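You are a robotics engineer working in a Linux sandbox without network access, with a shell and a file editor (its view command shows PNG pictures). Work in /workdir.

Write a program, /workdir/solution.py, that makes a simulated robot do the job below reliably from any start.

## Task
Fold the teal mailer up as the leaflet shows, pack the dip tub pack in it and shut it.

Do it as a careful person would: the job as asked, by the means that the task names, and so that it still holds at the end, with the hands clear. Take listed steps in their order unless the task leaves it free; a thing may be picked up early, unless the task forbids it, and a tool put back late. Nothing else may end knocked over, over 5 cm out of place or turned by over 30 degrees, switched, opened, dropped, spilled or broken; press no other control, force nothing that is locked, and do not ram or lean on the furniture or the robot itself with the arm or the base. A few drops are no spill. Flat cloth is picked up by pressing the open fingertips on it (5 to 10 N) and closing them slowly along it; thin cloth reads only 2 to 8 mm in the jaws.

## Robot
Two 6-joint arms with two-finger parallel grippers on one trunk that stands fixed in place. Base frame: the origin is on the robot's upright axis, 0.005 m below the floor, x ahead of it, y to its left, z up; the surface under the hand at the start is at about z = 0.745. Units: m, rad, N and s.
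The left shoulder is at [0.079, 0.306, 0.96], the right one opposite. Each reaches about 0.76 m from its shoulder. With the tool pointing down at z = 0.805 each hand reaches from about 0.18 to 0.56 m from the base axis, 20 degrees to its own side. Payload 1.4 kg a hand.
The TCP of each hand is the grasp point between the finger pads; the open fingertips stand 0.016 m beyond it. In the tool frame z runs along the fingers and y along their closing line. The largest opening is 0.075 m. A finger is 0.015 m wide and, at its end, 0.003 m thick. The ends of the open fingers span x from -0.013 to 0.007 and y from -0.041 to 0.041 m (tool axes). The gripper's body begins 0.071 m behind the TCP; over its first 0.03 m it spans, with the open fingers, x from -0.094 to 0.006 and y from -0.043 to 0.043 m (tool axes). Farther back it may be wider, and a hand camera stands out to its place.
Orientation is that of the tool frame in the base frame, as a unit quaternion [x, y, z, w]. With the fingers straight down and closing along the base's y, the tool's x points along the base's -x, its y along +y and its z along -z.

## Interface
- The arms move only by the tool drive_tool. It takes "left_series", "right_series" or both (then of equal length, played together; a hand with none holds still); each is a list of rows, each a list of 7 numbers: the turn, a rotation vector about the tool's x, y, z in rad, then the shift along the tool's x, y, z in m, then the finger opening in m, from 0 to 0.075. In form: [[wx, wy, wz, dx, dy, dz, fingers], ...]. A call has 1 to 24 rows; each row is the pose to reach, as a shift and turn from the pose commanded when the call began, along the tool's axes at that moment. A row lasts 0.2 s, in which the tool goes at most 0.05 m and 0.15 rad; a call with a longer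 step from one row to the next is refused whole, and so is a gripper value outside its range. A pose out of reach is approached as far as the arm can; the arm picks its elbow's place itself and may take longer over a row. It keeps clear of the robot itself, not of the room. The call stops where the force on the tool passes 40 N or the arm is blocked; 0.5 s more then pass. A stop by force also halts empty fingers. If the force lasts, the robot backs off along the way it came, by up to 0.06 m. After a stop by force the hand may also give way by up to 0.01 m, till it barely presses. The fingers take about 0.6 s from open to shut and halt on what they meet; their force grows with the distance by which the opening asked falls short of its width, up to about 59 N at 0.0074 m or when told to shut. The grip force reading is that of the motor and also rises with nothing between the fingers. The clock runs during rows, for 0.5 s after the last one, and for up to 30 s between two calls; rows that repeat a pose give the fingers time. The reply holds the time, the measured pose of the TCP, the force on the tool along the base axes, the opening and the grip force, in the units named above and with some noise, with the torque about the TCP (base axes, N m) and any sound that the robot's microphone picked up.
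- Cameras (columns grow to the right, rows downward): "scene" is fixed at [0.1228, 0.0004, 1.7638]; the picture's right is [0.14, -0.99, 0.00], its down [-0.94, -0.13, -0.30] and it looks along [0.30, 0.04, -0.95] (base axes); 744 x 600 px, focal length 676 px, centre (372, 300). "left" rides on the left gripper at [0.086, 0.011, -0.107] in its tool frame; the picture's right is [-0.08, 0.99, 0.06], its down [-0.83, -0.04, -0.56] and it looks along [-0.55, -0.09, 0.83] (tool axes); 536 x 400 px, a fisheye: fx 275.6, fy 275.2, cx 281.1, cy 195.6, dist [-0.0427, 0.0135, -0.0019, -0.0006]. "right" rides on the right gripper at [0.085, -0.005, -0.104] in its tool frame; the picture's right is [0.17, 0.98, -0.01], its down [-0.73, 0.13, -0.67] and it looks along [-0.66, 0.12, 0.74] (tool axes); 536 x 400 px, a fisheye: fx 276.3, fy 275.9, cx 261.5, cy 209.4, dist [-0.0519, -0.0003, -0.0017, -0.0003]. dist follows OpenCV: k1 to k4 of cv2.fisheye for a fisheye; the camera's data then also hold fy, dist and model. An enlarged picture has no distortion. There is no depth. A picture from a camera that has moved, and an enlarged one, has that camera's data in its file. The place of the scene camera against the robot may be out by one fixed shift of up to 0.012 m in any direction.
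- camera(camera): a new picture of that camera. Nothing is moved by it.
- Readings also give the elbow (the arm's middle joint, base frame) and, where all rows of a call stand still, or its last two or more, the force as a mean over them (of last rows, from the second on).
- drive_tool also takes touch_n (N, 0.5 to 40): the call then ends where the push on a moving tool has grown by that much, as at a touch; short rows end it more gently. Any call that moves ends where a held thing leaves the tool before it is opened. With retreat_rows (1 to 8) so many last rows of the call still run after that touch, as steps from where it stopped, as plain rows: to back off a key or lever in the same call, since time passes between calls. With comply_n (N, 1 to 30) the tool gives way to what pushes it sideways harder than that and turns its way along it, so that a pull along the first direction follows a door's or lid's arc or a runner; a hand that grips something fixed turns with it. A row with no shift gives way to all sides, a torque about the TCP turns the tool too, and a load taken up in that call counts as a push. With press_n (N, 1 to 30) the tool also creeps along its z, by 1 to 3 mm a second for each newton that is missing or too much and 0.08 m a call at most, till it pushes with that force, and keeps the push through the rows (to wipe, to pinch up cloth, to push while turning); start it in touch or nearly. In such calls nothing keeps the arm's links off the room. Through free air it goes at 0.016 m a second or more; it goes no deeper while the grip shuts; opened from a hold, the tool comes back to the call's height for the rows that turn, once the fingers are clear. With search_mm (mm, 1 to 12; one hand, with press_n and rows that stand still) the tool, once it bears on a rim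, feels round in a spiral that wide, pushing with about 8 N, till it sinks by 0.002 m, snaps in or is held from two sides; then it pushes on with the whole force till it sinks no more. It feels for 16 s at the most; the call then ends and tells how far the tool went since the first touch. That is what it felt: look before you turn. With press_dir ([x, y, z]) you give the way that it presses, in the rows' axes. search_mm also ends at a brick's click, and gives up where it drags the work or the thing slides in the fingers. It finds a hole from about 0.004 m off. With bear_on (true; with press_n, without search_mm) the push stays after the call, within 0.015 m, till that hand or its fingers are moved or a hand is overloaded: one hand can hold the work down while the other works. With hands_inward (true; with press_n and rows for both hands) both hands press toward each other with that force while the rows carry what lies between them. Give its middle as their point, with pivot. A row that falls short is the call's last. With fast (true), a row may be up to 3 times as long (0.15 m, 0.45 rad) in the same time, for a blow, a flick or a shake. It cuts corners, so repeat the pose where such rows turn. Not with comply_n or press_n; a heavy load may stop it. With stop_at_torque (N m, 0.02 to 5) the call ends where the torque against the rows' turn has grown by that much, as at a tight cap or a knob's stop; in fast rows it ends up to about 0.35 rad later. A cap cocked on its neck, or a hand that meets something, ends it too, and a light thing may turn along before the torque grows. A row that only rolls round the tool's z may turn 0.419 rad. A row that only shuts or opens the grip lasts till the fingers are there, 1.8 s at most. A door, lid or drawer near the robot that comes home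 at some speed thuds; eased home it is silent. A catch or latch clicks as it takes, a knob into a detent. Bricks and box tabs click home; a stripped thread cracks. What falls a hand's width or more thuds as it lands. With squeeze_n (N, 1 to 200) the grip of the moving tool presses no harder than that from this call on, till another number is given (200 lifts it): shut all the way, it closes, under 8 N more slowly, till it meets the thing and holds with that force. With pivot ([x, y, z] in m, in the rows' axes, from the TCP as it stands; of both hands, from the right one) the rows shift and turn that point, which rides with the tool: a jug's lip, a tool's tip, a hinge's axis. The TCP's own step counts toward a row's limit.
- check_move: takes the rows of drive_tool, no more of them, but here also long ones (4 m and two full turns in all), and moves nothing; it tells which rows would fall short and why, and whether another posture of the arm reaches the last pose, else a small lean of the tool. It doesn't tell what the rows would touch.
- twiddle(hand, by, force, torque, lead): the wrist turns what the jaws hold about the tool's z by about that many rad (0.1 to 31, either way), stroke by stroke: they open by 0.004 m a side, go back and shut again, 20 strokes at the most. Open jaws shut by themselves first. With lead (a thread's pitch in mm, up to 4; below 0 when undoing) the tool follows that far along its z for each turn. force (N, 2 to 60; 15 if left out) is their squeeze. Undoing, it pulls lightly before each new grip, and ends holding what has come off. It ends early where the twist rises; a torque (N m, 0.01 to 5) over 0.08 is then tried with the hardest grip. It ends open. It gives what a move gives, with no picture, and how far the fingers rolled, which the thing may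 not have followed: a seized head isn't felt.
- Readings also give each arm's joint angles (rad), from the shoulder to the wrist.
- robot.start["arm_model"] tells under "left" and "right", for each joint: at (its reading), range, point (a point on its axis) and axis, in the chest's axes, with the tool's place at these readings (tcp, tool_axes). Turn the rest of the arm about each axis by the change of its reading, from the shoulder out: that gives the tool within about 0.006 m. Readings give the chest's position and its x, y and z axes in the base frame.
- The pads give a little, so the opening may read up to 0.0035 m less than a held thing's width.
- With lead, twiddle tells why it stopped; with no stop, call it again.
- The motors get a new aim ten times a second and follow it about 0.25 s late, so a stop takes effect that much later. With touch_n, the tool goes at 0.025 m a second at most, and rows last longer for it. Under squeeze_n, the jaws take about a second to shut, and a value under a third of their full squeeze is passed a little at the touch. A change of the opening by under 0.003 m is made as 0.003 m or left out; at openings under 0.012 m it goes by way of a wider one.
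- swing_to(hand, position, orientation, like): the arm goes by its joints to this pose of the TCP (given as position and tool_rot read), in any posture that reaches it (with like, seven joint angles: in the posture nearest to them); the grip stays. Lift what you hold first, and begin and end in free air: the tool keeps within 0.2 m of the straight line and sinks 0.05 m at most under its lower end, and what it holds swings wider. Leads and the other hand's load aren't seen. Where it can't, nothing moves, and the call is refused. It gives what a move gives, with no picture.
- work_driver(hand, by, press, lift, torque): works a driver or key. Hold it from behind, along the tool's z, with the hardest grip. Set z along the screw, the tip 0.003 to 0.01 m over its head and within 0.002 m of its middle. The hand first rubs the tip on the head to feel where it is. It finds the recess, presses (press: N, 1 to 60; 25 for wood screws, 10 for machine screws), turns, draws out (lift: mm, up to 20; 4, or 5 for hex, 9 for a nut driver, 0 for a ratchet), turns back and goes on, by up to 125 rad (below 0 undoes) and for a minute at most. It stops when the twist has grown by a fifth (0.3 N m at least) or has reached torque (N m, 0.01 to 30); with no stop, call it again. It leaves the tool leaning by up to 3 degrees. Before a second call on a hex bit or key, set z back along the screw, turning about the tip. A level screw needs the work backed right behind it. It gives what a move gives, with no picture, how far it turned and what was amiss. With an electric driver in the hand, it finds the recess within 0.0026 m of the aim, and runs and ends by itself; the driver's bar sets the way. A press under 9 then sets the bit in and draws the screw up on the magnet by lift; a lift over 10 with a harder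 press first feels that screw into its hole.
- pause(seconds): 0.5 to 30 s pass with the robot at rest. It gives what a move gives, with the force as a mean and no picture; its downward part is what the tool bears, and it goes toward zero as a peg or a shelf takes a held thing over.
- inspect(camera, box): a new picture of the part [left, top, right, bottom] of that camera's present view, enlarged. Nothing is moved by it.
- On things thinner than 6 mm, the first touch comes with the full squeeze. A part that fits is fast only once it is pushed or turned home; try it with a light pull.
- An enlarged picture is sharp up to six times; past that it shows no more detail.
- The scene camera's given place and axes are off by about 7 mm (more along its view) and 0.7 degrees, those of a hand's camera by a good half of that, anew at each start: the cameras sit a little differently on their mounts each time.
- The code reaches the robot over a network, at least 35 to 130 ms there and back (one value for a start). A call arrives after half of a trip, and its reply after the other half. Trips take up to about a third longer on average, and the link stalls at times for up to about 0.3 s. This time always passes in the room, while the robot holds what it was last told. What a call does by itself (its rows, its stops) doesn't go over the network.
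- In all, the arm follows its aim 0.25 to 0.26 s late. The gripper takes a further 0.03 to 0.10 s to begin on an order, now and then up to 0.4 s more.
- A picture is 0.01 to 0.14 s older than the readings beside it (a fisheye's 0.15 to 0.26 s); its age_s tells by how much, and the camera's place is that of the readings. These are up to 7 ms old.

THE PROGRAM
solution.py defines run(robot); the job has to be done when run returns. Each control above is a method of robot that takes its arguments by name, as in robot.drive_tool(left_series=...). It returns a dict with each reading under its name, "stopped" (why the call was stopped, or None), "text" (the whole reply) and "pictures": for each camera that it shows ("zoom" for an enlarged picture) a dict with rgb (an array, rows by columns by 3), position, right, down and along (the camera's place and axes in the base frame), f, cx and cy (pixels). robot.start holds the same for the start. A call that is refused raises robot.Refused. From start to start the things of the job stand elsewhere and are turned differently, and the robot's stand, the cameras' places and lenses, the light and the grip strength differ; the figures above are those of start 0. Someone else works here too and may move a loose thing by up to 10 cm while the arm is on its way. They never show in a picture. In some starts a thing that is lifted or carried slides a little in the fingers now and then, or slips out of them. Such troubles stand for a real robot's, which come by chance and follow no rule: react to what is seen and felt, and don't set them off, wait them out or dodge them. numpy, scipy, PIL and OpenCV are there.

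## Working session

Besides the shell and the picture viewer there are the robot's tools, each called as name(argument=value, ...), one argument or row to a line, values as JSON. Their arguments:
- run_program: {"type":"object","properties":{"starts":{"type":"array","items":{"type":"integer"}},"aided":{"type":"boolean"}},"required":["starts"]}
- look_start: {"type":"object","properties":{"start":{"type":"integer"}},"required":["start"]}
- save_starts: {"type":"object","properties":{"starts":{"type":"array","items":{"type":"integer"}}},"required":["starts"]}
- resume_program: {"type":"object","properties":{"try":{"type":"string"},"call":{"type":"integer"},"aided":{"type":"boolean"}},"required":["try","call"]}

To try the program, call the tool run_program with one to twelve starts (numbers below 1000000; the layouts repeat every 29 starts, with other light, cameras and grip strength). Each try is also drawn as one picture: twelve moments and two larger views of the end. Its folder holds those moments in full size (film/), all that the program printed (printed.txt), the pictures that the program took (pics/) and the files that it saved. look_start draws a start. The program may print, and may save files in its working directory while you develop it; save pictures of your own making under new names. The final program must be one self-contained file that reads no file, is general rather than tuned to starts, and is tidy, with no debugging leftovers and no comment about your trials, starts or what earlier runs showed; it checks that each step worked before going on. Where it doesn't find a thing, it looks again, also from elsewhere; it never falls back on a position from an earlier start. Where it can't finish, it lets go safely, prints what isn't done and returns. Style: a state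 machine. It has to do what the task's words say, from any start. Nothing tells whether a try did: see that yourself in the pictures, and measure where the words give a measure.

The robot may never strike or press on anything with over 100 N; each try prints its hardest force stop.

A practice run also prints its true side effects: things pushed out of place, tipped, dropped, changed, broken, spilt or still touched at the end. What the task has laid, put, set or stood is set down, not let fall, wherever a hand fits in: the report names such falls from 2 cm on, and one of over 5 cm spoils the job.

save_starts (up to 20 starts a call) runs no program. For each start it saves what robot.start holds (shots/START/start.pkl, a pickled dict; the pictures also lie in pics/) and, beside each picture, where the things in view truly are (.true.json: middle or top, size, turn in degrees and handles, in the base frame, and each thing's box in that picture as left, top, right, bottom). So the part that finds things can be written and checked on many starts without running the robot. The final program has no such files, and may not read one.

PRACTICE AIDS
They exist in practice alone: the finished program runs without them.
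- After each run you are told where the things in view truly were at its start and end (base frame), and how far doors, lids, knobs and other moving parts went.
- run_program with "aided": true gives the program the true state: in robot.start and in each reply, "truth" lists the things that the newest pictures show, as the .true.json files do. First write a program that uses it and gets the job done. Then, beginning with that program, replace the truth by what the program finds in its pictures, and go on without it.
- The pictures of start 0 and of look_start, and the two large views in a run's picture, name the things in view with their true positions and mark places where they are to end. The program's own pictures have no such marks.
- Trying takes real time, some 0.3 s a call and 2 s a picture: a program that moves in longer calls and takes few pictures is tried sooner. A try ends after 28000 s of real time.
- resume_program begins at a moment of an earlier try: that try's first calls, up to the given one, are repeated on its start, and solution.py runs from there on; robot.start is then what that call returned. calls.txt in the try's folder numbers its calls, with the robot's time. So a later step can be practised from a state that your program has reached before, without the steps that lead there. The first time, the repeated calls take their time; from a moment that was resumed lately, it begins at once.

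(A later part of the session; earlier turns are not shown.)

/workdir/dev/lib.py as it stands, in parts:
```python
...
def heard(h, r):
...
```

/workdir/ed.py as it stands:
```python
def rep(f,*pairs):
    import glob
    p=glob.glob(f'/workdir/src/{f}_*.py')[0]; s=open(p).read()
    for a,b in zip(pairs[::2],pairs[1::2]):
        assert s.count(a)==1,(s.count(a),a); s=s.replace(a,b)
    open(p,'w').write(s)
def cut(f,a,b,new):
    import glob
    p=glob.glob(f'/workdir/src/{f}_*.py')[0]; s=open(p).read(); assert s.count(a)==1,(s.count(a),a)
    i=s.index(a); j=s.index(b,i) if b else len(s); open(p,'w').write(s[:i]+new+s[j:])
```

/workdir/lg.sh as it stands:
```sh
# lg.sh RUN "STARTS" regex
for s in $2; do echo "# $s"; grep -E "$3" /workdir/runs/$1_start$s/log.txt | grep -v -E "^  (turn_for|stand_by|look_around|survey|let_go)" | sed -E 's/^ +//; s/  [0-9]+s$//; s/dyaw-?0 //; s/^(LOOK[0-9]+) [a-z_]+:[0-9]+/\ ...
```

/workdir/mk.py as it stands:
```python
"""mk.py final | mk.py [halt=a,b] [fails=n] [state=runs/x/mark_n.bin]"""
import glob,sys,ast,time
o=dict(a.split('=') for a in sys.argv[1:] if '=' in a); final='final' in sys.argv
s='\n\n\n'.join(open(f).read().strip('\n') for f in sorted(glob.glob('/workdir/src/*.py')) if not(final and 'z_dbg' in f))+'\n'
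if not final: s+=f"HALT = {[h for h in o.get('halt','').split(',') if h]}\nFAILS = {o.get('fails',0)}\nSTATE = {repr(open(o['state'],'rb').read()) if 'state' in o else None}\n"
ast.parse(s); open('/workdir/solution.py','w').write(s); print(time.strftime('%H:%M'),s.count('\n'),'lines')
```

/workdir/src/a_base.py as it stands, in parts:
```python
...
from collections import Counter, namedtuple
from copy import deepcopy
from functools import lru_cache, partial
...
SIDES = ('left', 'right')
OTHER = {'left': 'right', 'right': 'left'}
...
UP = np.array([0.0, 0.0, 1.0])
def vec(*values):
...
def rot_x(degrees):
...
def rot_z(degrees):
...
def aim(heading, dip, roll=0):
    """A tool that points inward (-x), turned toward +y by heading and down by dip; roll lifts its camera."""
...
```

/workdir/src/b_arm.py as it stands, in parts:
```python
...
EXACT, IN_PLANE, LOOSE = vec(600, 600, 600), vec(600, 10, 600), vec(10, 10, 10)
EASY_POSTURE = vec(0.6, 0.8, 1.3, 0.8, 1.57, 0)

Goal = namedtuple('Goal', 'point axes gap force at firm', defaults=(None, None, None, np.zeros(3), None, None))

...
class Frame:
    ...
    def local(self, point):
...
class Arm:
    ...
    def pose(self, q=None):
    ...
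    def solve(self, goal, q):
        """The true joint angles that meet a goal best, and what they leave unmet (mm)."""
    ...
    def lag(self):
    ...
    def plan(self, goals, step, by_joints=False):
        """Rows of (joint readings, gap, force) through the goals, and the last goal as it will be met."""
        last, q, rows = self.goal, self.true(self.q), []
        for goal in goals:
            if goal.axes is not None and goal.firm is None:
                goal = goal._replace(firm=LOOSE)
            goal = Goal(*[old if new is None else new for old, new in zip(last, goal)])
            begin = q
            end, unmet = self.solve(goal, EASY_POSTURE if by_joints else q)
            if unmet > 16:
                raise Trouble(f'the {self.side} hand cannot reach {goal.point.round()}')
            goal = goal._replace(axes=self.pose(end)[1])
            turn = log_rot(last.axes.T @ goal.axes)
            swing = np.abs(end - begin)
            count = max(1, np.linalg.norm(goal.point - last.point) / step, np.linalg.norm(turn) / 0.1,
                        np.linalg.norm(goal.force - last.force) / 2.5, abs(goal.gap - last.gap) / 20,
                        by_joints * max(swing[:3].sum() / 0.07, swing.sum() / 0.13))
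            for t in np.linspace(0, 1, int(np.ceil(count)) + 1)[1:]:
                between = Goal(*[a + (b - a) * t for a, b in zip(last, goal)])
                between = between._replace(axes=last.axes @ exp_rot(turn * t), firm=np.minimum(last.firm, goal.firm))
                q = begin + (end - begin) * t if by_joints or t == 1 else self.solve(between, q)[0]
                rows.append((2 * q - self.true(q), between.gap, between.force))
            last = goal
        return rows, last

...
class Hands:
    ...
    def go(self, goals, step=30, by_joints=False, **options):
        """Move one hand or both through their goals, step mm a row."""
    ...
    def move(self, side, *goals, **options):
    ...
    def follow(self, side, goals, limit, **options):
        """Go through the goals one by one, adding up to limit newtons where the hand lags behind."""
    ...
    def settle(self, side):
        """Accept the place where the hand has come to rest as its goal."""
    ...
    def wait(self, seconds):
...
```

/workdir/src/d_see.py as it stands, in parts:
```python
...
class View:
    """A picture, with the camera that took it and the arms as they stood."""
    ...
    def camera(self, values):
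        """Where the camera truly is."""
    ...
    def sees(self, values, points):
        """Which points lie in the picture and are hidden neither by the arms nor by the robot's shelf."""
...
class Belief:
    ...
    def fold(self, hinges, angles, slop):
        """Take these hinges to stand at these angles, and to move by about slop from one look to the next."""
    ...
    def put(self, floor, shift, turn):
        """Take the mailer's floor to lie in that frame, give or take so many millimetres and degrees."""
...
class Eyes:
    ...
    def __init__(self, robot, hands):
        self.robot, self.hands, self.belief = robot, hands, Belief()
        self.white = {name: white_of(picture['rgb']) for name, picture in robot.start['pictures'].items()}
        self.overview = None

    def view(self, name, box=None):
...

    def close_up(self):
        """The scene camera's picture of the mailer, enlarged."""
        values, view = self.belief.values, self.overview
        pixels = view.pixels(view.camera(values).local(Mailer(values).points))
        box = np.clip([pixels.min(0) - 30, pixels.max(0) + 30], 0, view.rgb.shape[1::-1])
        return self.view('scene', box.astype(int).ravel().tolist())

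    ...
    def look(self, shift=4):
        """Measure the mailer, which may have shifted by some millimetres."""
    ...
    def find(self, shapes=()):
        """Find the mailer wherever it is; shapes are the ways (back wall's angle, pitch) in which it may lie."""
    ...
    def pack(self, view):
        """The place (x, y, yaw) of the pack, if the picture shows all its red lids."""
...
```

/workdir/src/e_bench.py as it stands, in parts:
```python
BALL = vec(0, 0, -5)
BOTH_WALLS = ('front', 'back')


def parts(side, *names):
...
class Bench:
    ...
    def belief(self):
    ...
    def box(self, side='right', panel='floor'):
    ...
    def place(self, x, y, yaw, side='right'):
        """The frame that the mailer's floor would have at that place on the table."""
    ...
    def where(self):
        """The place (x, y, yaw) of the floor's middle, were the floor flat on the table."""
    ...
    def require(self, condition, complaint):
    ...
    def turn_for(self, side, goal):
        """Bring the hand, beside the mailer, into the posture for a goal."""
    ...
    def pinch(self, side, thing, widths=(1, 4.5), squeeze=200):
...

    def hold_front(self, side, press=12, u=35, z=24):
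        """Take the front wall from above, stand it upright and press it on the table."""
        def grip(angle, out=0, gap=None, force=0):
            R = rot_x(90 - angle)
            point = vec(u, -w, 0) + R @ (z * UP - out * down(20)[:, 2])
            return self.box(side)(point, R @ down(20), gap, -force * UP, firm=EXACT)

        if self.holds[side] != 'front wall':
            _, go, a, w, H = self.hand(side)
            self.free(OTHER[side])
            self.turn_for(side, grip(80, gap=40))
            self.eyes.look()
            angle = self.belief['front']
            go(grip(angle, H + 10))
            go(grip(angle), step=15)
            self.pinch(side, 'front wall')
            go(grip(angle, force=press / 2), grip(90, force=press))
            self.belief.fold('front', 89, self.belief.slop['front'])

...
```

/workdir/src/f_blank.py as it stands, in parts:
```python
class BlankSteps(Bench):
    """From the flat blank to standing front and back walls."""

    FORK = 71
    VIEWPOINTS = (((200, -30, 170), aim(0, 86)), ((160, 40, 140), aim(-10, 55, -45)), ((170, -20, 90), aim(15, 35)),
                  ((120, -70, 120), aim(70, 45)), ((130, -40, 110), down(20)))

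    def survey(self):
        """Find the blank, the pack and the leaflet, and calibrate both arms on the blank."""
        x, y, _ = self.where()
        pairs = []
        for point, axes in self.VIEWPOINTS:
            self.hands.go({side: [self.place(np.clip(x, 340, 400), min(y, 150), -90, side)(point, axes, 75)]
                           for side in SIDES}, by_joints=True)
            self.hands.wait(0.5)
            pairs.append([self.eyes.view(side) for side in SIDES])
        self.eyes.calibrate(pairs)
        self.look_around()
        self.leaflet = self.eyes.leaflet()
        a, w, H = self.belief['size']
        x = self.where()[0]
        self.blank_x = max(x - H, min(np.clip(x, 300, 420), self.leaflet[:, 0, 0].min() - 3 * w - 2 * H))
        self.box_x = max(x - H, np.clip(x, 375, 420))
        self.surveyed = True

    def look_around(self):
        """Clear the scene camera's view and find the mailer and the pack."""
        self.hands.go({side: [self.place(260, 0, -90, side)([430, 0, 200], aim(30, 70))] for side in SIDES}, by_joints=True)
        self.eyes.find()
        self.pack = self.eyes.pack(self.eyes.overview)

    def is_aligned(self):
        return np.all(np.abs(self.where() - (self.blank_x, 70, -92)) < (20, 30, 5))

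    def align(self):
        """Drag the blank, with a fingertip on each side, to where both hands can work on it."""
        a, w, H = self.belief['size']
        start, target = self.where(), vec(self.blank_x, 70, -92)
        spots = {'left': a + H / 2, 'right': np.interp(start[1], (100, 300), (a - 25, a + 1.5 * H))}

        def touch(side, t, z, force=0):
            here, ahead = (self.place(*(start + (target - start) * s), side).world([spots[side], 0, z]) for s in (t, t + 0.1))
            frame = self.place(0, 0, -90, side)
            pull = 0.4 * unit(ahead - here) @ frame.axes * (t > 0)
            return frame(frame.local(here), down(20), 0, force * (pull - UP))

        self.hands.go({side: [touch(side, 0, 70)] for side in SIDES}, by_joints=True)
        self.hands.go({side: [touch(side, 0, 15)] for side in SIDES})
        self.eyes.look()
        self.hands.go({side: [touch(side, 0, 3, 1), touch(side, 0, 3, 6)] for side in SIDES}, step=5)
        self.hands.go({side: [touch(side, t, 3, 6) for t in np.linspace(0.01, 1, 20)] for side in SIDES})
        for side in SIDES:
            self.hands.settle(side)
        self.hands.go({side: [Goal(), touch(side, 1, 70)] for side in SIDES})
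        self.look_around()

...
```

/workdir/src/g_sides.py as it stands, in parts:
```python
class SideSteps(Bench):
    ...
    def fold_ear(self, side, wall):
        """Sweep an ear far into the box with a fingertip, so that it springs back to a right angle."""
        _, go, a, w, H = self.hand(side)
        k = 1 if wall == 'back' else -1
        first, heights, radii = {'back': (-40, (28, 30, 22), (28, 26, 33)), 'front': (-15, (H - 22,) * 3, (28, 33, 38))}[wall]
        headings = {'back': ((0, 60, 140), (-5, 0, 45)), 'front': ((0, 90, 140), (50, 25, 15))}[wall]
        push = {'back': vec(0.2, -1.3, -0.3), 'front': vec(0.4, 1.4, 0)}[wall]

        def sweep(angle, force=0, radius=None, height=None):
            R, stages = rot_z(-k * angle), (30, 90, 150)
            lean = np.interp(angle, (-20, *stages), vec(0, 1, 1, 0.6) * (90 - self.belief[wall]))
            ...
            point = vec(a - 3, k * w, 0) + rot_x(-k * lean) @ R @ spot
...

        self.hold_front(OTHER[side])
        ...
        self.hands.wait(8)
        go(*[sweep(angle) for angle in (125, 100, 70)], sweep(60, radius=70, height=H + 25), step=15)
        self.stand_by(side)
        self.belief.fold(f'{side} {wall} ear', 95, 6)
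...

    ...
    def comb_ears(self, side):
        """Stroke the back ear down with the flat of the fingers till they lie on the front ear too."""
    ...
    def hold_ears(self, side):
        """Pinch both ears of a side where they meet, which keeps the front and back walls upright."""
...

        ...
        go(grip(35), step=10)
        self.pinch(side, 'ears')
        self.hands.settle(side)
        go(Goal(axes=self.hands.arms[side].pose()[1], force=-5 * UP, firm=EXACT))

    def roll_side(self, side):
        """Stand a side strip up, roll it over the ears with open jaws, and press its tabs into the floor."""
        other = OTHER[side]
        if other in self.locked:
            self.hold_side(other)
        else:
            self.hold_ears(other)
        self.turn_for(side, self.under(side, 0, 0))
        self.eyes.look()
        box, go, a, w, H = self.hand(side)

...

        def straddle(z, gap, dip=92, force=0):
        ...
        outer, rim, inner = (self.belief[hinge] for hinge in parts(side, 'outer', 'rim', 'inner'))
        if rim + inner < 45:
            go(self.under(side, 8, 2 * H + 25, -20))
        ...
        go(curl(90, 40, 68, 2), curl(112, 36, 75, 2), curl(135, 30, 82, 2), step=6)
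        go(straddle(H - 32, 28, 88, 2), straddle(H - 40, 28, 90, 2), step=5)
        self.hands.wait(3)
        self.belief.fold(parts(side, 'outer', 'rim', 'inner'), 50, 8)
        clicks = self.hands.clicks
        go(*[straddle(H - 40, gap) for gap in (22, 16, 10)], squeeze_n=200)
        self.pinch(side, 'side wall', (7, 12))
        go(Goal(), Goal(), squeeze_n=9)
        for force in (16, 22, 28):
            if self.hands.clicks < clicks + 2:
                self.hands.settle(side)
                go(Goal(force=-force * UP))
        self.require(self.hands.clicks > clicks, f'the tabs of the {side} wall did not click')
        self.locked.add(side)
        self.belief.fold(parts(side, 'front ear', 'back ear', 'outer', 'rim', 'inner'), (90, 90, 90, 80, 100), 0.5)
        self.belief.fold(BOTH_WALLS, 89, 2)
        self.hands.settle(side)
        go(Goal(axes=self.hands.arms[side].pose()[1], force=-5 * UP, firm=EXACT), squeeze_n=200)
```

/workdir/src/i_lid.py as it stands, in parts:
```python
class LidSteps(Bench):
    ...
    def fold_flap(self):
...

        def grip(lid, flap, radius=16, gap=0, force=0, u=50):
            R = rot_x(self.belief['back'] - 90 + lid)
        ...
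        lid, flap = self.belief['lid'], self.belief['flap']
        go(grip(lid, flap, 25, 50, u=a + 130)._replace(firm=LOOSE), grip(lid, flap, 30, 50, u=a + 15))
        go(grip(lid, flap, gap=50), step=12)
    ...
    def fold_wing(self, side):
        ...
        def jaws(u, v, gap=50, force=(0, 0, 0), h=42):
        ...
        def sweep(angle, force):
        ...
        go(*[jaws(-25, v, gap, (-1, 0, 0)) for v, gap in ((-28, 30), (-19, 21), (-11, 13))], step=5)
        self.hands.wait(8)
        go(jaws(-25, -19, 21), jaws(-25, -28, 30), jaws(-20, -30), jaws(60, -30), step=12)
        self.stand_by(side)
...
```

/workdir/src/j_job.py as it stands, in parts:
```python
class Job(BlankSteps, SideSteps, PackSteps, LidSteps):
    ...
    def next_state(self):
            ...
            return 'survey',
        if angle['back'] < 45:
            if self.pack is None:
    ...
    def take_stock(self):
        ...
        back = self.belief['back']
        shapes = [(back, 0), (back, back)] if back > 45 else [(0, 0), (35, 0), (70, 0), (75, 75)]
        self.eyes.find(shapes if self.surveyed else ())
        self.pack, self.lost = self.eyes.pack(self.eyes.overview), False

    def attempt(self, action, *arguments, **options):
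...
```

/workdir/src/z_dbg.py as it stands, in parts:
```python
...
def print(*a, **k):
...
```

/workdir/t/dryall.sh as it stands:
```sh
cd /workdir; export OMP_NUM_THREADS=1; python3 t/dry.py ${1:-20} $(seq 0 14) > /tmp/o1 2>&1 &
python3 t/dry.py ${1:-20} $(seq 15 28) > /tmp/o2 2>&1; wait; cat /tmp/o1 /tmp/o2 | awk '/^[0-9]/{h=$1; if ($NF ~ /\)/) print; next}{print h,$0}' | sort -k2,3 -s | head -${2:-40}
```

```bash
cd /workdir && cat t/load.py; ls runs/083_start22/pics/*scene*.png; python3 dev/mont.py view/a.jpg 2 0.8 $(ls runs/083_start22/pics/*scene*.png | tail -1)
```

```text
import glob,pickle,json,time,sys
for f in sorted(glob.glob('/workdir/src/[a-y]_*.py')): exec(compile(open(f).read(),f,'exec'))
np.set_printoptions(precision=1, suppress=True, linewidth=200)
def fmt(v, n=0):
    return ('[' + ' '.join(f'{x:.{n}f}' for x in v) + ']').replace('-0 ', '0 ').replace('-0]', '0]')
def overlay(view,values,scale=1):
    im=cv2.resize(view.rgb,None,fx=scale,fy=scale); im=np.uint8(255*(im/255)**.7)
    n,p,a=view.edges(values,Mailer(values)); c=view.camera(values); m=view.misses(c,p,a,2)
    for uv,x in zip(view.pixels(c.local(p)),m):
        cv2.circle(im,tuple(np.int32(((uv+.5)*scale-.5)*8).tolist()),10,(255,255,0) if np.isfinite(x) else (255,0,255),-1,cv2.LINE_AA,3)
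    return im
def sheet(ims,cols,path='/workdir/view/a.jpg',h=400,w=536):
    T=[]
    for im in ims:
        s=min(h/im.shape[0],w/im.shape[1]); r=cv2.resize(im,(int(im.shape[1]*s),int(im.shape[0]*s)),interpolation=cv2.INTER_AREA); t=np.zeros((h,w,3),np.uint8); t[:r.shape[0],:r.shape[1]]=r; T.append(t)
    while len(T)%cols: T.append(T[0]*0)
    cv2.imwrite(path,np.vstack([np.hstack(T[i:i+cols]) for i in range(0,len(T),cols)])[...,::-1])
runs/083_start22/pics/000_scene.png
runs/083_start22/pics/003_scene.png
runs/083_start22/pics/039_scene.png
```

View /workdir/view/a.jpg

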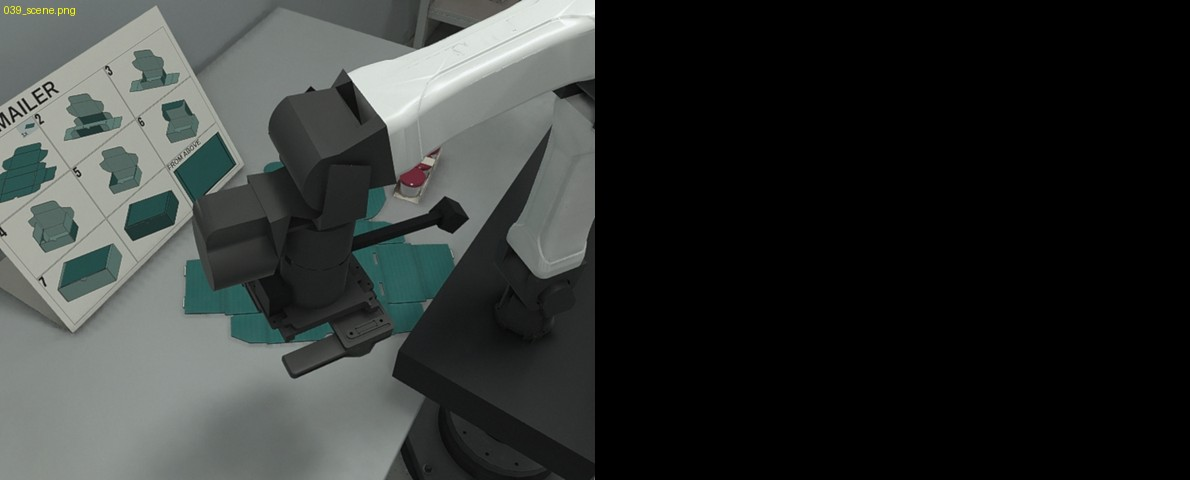

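```bash
cd /workdir && python3 - <<'E'
import pickle,glob,numpy as np
out=[]
for n in sorted(int(d.split('/')[1]) for d in glob.glob('shots/*')):
    p=pickle.load(open(f'shots/{n}/start.pkl','rb'))['pictures']['scene']
    out.append(f"{n}:{np.int32(np.array(p['position'])*100).tolist()}".replace(', ',' '))
print(' '.join(out))
E
```

```text
0:[12 0 176] 1:[9 -9 180] 2:[33 28 178] 3:[30 -22 178] 4:[0 -2 205] 5:[9 -14 176] 6:[10 -29 174] 7:[26 37 176] 8:[26 -8 184] 9:[29 26 176] 10:[9 67 181] 11:[15 -9 169] 12:[29 -27 177] 13:[8 -14 178] 14:[30 -6 180] 15:[22 8 180] 16:[26 -3 173] 17:[15 -27 185] 18:[11 -18 202] 19:[6 -15 173] 20:[27 -17 175] 21:[28 -20 178] 22:[5 79 148] 23:[22 -7 169] 24:[29 4 180] 25:[10 -8 176] 26:[12 -6 176] 27:[7 99 155] 28:[28 -14 176] 32:[12 -46 162] 37:[22 36 181] 56:[21 -4 177] 61:[28 25 181] 66:[10 -20 214] 85:[22 -21 178]
```

```bash
cd /workdir && cat > /tmp/p1.py <<'E'
import sys; sys.path.insert(0,'/workdir')
from ed import *
rep('b', "                q = begin + (end - begin) * t if by_joints or t == 1 else self.solve(between, q)[0]\n",
 "                direct = begin + (end - begin) * t + np.sin(np.pi * t) * self.caution * STRETCH\n                q = direct if by_joints or t == 1 else self.solve(between, q)[0]\n",
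 "EASY_POSTURE = vec(0.6, 0.8, 1.3, 0.8, 1.57, 0)\n", "EASY_POSTURE = vec(0.6, 0.8, 1.3, 0.8, 1.57, 0)\nSTRETCH = vec(0, 0.007, -0.014, 0.007, 0, 0)\n")
rep('d', "        self.overview = None\n", "        self.overview = View('scene', robot.start['pictures']['scene'], hands.arms, self.white['scene'])\n",
 "    def close_up(self):", '''    def hidden_by(self, side, goal):
        """How much of the work place an arm, at that goal, would hide from the scene camera."""
        view = copy(self.overview)
        view.postures = {side: (self.hands.arms[side].solve(goal, EASY_POSTURE)[0], 75)}
        return np.sum(~view.sees(self.belief.values, np.mgrid[240:640:40, -300:420:40, 750:751].reshape(3, -1).T))

    def close_up(self):''')
rep('a', "from copy import deepcopy", "from copy import copy, deepcopy")
cut('f', "    def look_around(self):", "    def is_aligned", "")
rep('f', "((120, -70, 120), aim(70, 45))", "((120, -30, 120), aim(70, 45))", "np.clip(x, 340, 400)", "np.clip(x, 360, 400)")
rep('e', "    def hold_front(self", '''    def look_around(self, shapes=()):
        """Clear the scene camera's view and find the mailer and the pack."""
        rests = {side: [self.place(x, 0, -90, side)([y, 0, z], aim(heading, 75), firm=LOOSE) for x, y, z, heading in RESTS]
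                 for side in SIDES}
        self.hands.go({side: [min(rests[side], key=partial(self.eyes.hidden_by, side))] for side in SIDES}, by_joints=True)
        self.eyes.find(shapes)
        self.pack = self.eyes.pack(self.eyes.overview)

    def centre(self, side):
        """Slide the box, which that hand holds, back to the work place if it has strayed."""
        target = vec(self.box_x, 0, -90)
        if np.any(np.abs(self.where() - target) > (12, 15, 3.5)):
            box, (tip, axes) = self.box(), self.hands.arms[side].pose()
            self.hands.move(side, self.place(*target)(box.local(tip), box.axes.T @ axes, firm=EXACT), step=8)
            self.belief.put(self.place(*target), 4, 2)

    def bear_down(self, side, press=5):
        self.hands.settle(side)
        self.hands.move(side, Goal(axes=self.hands.arms[side].pose()[1], force=-press * UP, firm=EXACT), squeeze_n=200)

    def hold_front(self''',
 "BOTH_WALLS = ('front', 'back')\n", "BOTH_WALLS = ('front', 'back')\nRESTS = ((260, 430, 200, 30), (170, 500, 220, 80), (60, 520, 240, 120))\n",
 "            self.pinch(side, 'front wall')\n", "            self.pinch(side, 'front wall')\n            self.centre(side)\n",
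 "            self.hands.settle(side)\n            go(Goal(axes=self.hands.arms[side].pose()[1], force=-5 * UP, firm=EXACT))\n", "            self.centre(side)\n            self.bear_down(side)\n")
rep('j', "        self.eyes.find(shapes if self.surveyed else ())\n        self.pack, self.lost = self.eyes.pack(self.eyes.overview), False\n",
 "        self.look_around(shapes if self.surveyed else ())\n        self.lost = False\n",
 "if angle['back'] < 45:", "if max(angle['back'], angle['front']) < 45:",
 "if back > 45 else", "if max(back, self.belief['front']) > 45 else")
rep('g', "{'back': ((0, 60, 140), (-5, 0, 45)),", "{'back': ((0, 60, 140), (-5, 20, 45)),",
 "first, heights, radii = {'back': (-40, (28, 30, 22), (28, 26, 33)), 'front': (-15, (H - 22,) * 3, (28, 33, 38))}[wall]",
 "heights, radii = {'back': ((27, 28, 22), (28, 27, 33)), 'front': ((H - 22,) * 3, (28, 33, 38))}[wall]")
cut('g', "        def sweep(angle, force=0, radius=None, height=None):", "        self.hands.wait(8)", '''        def sweep(angle, force=0, radius=None, height=None, off=0):
            R, stages = rot_z(-k * angle), (30, 90, 150)
            lean = np.interp(angle, stages, (1, 1, 0.6)) * (90 - self.belief[wall])
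            spot = radius or np.interp(angle, stages, radii), (6.5 + off) * k, height or np.interp(angle, stages, heights)
            axes = aim(np.interp(angle, *headings), np.interp(angle, (90, 130), (41.5 - 3.5 * k, 45)))
            return self.box(side)(vec(a - 3, k * w, 0) + rot_x(-k * lean) @ R @ spot, axes, 0, force * R @ push, BALL)

        self.hold_front(OTHER[side])
        self.turn_for(side, sweep(0))
        self.eyes.look()
        off = {'back': 22, 'front': 10}[wall]
        go(sweep(0, 0, w + 45, H + 10, off), sweep(0, 0, w + 25, off=off), sweep(0, 0, 30, off=off))
        go(*[sweep(angle, 0.5) for angle in (0, 30, 60, 90)], sweep(115, 1.2), sweep(135, 1.2), step=8)
        if self.hands.arms[side].lag()[2] < 6:
            self.hands.follow(side, [sweep(156, 1.2)], 2, step=8)
''')
rep('g', "        self.pinch(side, 'ears')\n        self.hands.settle(side)\n        go(Goal(axes=self.hands.arms[side].pose()[1], force=-5 * UP, firm=EXACT))\n", "        self.pinch(side, 'ears')\n        self.bear_down(side)\n",
 "        else:\n            self.hold_ears(other)\n", "        elif curled:\n            self.comb_ears(other)\n        else:\n            self.hold_ears(other)\n",
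 "        other = OTHER[side]\n        if other in self.locked:", "        other, curled = OTHER[side], self.belief[f'{side} rim'] + self.belief[f'{side} inner'] > 45\n        if other in self.locked:",
 "if rim + inner < 45:", "if not curled:")
cut('g', "        go(straddle(H - 32, 28, 88, 2), straddle(H - 40, 28, 90, 2), step=5)", None, '''        go(straddle(H - 32, 28, 88, 2), straddle(H - 40, 28, 90, 2), step=5)
        self.belief.fold(parts(side, 'outer', 'rim', 'inner'), (48, 57, 58), 5)
        clicks = self.hands.clicks
        for _ in range(3):
            go(straddle(H - 38, 18, 90), straddle(H - 38, 18, 90), straddle(H - 40, 32, 90), squeeze_n=200)
            self.hands.follow(side, [straddle(H - 43, 30, 90, 3)], 8, step=5)
            go(*[straddle(H - 43, gap) for gap in (22, 16, 10, 0, 0, 0)])
            if self.hands.arms[side].gap < 12:
                self.press_tabs(side, clicks + 2)
            if self.hands.clicks > clicks:
                break
        self.require(self.hands.clicks > clicks, f'the tabs of the {side} wall do not click')
        self.locked.add(side)
        self.holds[side] = 'side wall'
        self.belief.fold(parts(side, 'front ear', 'back ear', 'outer', 'rim', 'inner'), (90, 90, 90, 80, 100), 0.5)
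        self.belief.fold(BOTH_WALLS, 89, 2)
        self.bear_down(side)

    def press_tabs(self, side, clicks):
        """Slide down the doubled wall with a light grip till so many clicks have been heard."""
        self.hands.move(side, Goal(), Goal(), squeeze_n=9)
        for force in (16, 22, 28):
            if self.hands.clicks < clicks and self.box().local(self.hands.settle(side))[2] > 8:
                self.hands.move(side, Goal(force=-force * UP))
''')
rep('i', "go(grip(lid, flap, 25, 50, u=a + 130)._replace(firm=LOOSE), grip(lid, flap, 30, 50, u=a + 15))", "go(grip(lid, flap, 25, 50, u=a + 130)._replace(firm=LOOSE), grip(lid, flap, 22, 50, u=a + 15))")
E
python3 /tmp/p1.py; cp src/i_lid.py /tmp/i_lid.py; python3 - <<'E'
import sys; sys.path.insert(0,'/workdir')
from ed import *
rep('i', "        go(jaws(-25, -19, 21), jaws(-25, -28, 30), jaws(-20, -30), jaws(60, -30), step=12)", "        for g in (jaws(-25, -19, 21), jaws(-25, -28, 30), jaws(-20, -30), jaws(-5, -30), jaws(10, -30), jaws(30, -30), jaws(60, -30)):\n            go(g, step=12)")
E
python3 mk.py state=runs/083_start1/mark_524.bin; cp /tmp/i_lid.py src/
```

```text
15:56 1691 lines
```

resume_program(
  try="083_start1",
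  call=524,
  aided=true,
)

```text
start 1: the program ran to its end; ended at 793 s after 105 calls; force stops 0; side effects: none; picture: runs/084_start1/film.png
truly, at the start (base frame, m): teal mailer middle [0.304, 0.076, 0.737], turned -93.0 degrees; dip tub pack middle [0.604, -0.197, 0.756], turned 151.0 degrees; teal mailer inside top [0.308, 0.076, 0.738], turned -93.0 degrees; teal mailer left outer wall middle [0.311, 0.199, 0.737], turned to -0.0 degrees (shut 90.0, open 0.0); teal mailer left front ear middle [0.234, 0.195, 0.737], turned to -0.0 degrees (shut 90.0, open 0.0); teal mailer left wall top middle [0.313, 0.229, 0.737], turned to 0.0 degrees (shut 90.0, open 0.0); teal mailer left back ear middle [0.387, 0.187, 0.737], turned to 0.0 degrees (shut 90.0, open 0.0); teal mailer left inner wall middle [0.314, 0.259, 0.737], turned to 0.0 degrees (shut 90.0, open 0.0); teal mailer front wall middle [0.227, 0.08, 0.737], turned to -0.0 degrees (shut 90.0, open 0.0); teal mailer back wall middle [0.382, 0.072, 0.737], turned to -0.0 degrees (shut 90.0, open 0.0); teal mailer left lid wing middle [0.465, 0.171, 0.737], turned to 0.0 degrees (shut 90.0, open 0.0); teal mailer lid middle [0.459, 0.068, 0.737], turned to -0.0 degrees (shut 90.0, open 0.0); teal mailer right outer wall middle [0.298, -0.047, 0.737], turned to -0.0 degrees (shut 90.0, open 0.0); teal mailer right front ear middle [0.221, -0.035, 0.737], turned to -0.0 degrees (shut 90.0, open 0.0); teal mailer right back ear middle [0.375, -0.043, 0.737], turned to 0.0 degrees (shut 90.0, open 0.0); teal mailer right wall top middle [0.296, -0.077, 0.737], turned to 0.0 degrees (shut 90.0, open 0.0)
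truly, at the end (base frame, m): teal mailer middle [0.398, 0.003, 0.737], turned -89.0 degrees
truly, parts that move: teal mailer left outer wall turns from 90 (shut) to 0 (open) degrees: -0 at the start, -0.2 to 90.6 on the way, 89.6 at the end; teal mailer left front ear turns from 90 (shut) to 0 (open) degrees: -0 at the start, -0 to 164 on the way, 89.5 at the end; teal mailer left wall top turns from 90 (shut) to 0 (open) degrees: 0 at the start, 0 to 98.8 on the way, 80.1 at the end; teal mailer left back ear turns from 90 (shut) to 0 (open) degrees: 0 at the start, -0.1 to 157.6 on the way, 89.5 at the end; teal mailer left inner wall turns from 90 (shut) to 0 (open) degrees: 0 at the start, 0 to 101.6 on the way, 99 at the end; teal mailer front wall turns from 90 (shut) to 0 (open) degrees: -0 at the start, -0.6 to 109.9 on the way, 89.3 at the end; teal mailer back wall turns from 90 (shut) to 0 (open) degrees: -0 at the start, -0 to 135.3 on the way, 91.2 at the end; teal mailer left lid wing turns from 90 (shut) to 0 (open) degrees: 0 at the start, 0 to 162.4 on the way, 96.4 at the end
The mailer is folded, packed and shut.
```

```bash
cd /workdir; sh lg.sh 084 1 . | grep -v '^41 ' | tail -26; ls runs/084_start1/film | tail -4
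```

```text
42 l[94 25 96] e[1 3 1] F[-5 -2 -1] g49.9 Lw=55 
42 l[77 10 95] e[-5 -10 -1] F[-2 0 1] g50.3 m[379 1 737 -90 0] Lw=104 
42 l[79 13 96] e[-4 -8 0] F[-2 1 1] g50.3 
42 l[79 18 98] e[-3 -3 2] F[-2 1 0] g50.3 Lw=106 
64 l[59 17 96] e[-1 -6 0] F[-2 1 0] g50.3 Lw=130 
65 l[60 38 95] e[0 -2 -1] F[-2 1 0] g11.6 Lw=162 
68 l[59 31 94] e[0 -1 -2] F[0 0 0] g21.5 Lw=148 
68 l[60 21 94] e[1 -2 -2] F[-1 1 0] g29.6 Lw=134 
68 l[65 19 94] e[1 -1 -2] F[-1 1 0] g49.6 Lw=128 
68 l[80 21 94] e[0 1 -2] F[0 0 1] g49.6 Lw=107 
68 l[95 20 93] e[0 -1 -3] F[0 0 1] g49.6 Lw=97 
68 l[116 21 94] e[1 0 -2] F[0 0 0] g49.6 
68 l[145 19 93] e[1 -2 -3] F[0 1 0] g49.6 
LOOK43 ok 252/317 [429 1 -90] d[0 0 -3] F:117/90 B:90/90
STATE shut_lid call 596 t=748 real=142
LOOK44 ok 329/419 [429 1 -89] d[-1 -1 -3] dyaw1 F:114/90 B:90/90
91 r[-2 26 201] e[-2 -1 1] F[0 0 1] g40.1 
92 r[2 -8 129] e[2 4 6] F[-1 1 -5] g31.9 lid=19 flap=113 
93 r[1 -24 111] e[1 3 8] F[-2 3 -7] g32.0 lid=34 
94 r[-1 -32 88] e[-1 5 6] F[-1 2 -3] g32.1 m[387 4 737 -90 0] lid=52 flap=112 
95 r[-1 -38 62] e[-1 4 3] F[0 0 0] g31.7 m[391 4 737 -90 0] lid=69 flap=104 
96 r[-6 -6 85] e[-6 15 10] F[0 -2 -3] g31.7 m[394 5 737 -90 0] 
97 r[-1 -27 54] e[-1 -3 -2] F[1 0 -5] m[398 3 737 -89 0] lid=92 flap=88 
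99 r[0 -16 86] e[0 0 -1] F[0 0 0] 
LOOK45 ok 276/321 [448 3 -89] d[0 -1 -3] F:113/89 B:92/91 lid:87/92 Lw:90/96 Rw:90/96
PRINT The mailer is folded, packed and shut.
08_431s.png
09_535s.png
10_740s.png
11_793s.png
```

View /workdir/runs/084_start1/film.png

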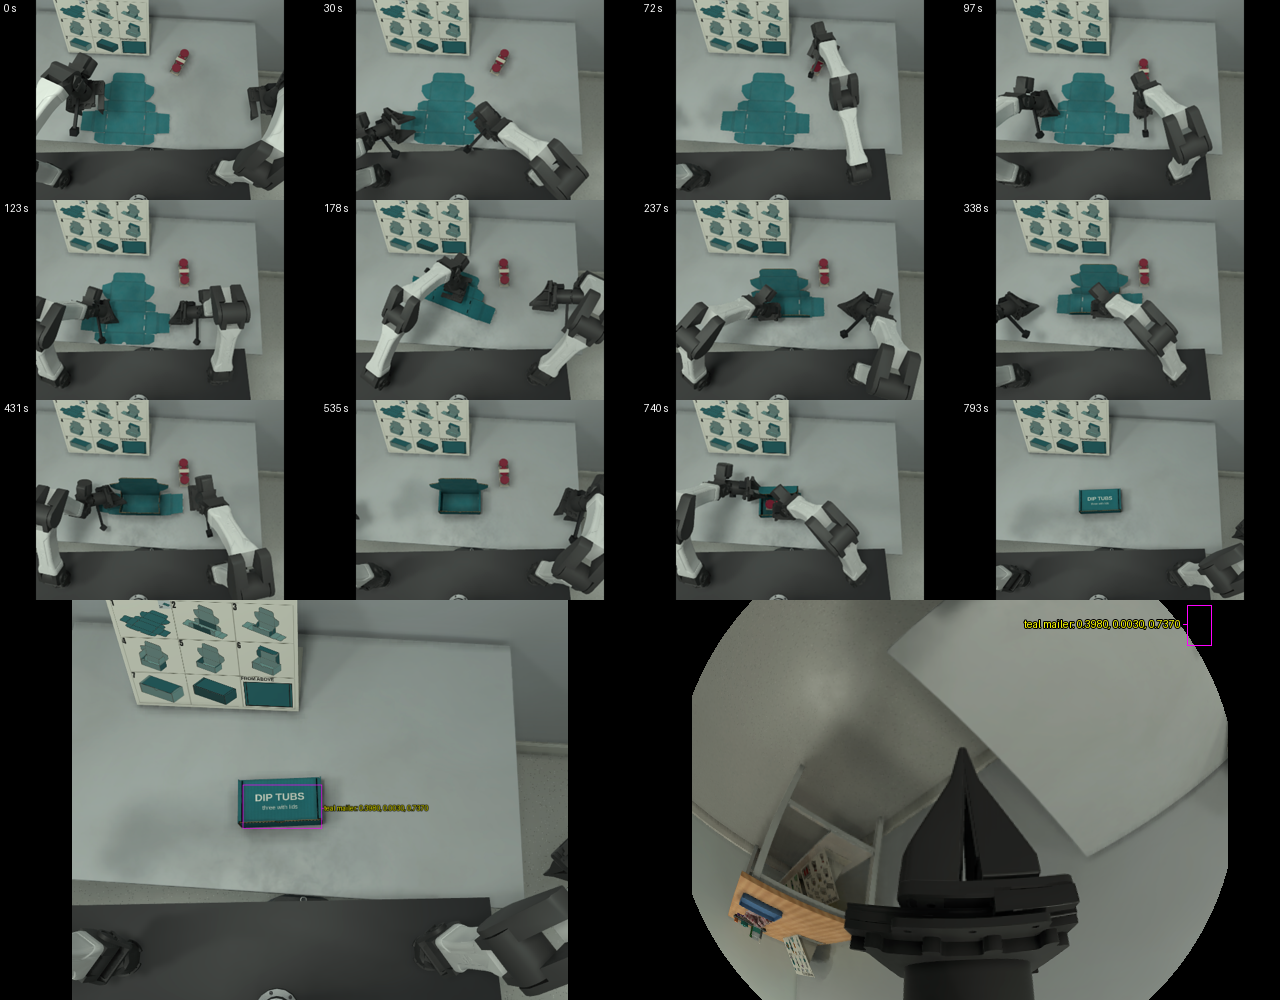

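```bash
cd /workdir && python3 - <<'E'
import sys; sys.path.insert(0,'/workdir')
from ed import *
rep('i', "        go(jaws(-25, -19, 21), jaws(-25, -28, 30), jaws(-20, -30), jaws(60, -30), step=12)", "        go(jaws(-25, -19, 21), jaws(-25, -28, 30), jaws(-20, -29, 34), jaws(10, -29, 34), step=2)\n        go(jaws(60, -30))")
rep('g', "self.belief.fold(BOTH_WALLS, 89, 2)", "self.belief.fold(BOTH_WALLS, 89.5, 0.3)",
 "        go(*[sweep(angle) for angle in (125, 100, 70)], sweep(60, radius=70, height=H + 25), step=15)\n", "        go(*[sweep(angle) for angle in (135, 110, 85)], step=4)\n        go(sweep(70), sweep(60, radius=70, height=H + 20), step=15)\n")
E
NOISE=3 sh t/dryall.sh 30 30 2>&1 | cut -c1-80; python3 mk.py fails=1
```

```text
22     align:44 dev r 37 [-36 -7 -2]
22     align:46 dev r 37 [-37 -7 1]
22     align:47 dev r 35 [-35 -4 1]
22     align:47 jump r 53 
20     fold_ear:25 jump l 47 
7     fold_ear:26 jump l 53 
20     fold_ear:26 jump l 62 
1     fold_flap:22 ARMS b 5 
11     fold_flap:22 ARMS b -3 
16     fold_flap:22 ARMS b -3 
22     fold_flap:22 ARMS b 2 
23     fold_flap:22 ARMS b 6 
25     fold_flap:22 ARMS b 0 
1     fold_flap:24 ARMS b 5 
11     fold_flap:24 ARMS b -3 
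16     fold_flap:24 ARMS b -3 
22     fold_flap:24 ARMS b 2 
23     fold_flap:24 ARMS b 6 
25     fold_flap:24 ARMS b 0 
3     park_pack:67 jump r 84 
8     take_pack:47 dev r 31 [0 -31 0]
20     take_pack:47 dev r 38 [1 -38 0]
16:20 1692 lines
```

```bash
cd /workdir && python3 - <<'E'
import sys; sys.path.insert(0,'/workdir')
from ed import *
rep('i', "force=0, u=50):", "force=0, u=a - 32):")
rep('g', "go(sweep(0, 0, w + 45, H + 10, off), sweep(0, 0, w + 25, off=off),", "go(sweep(0, 0, w + 20, off=off),")
E
python3 mk.py fails=1
```

```text
16:20 1692 lines
```

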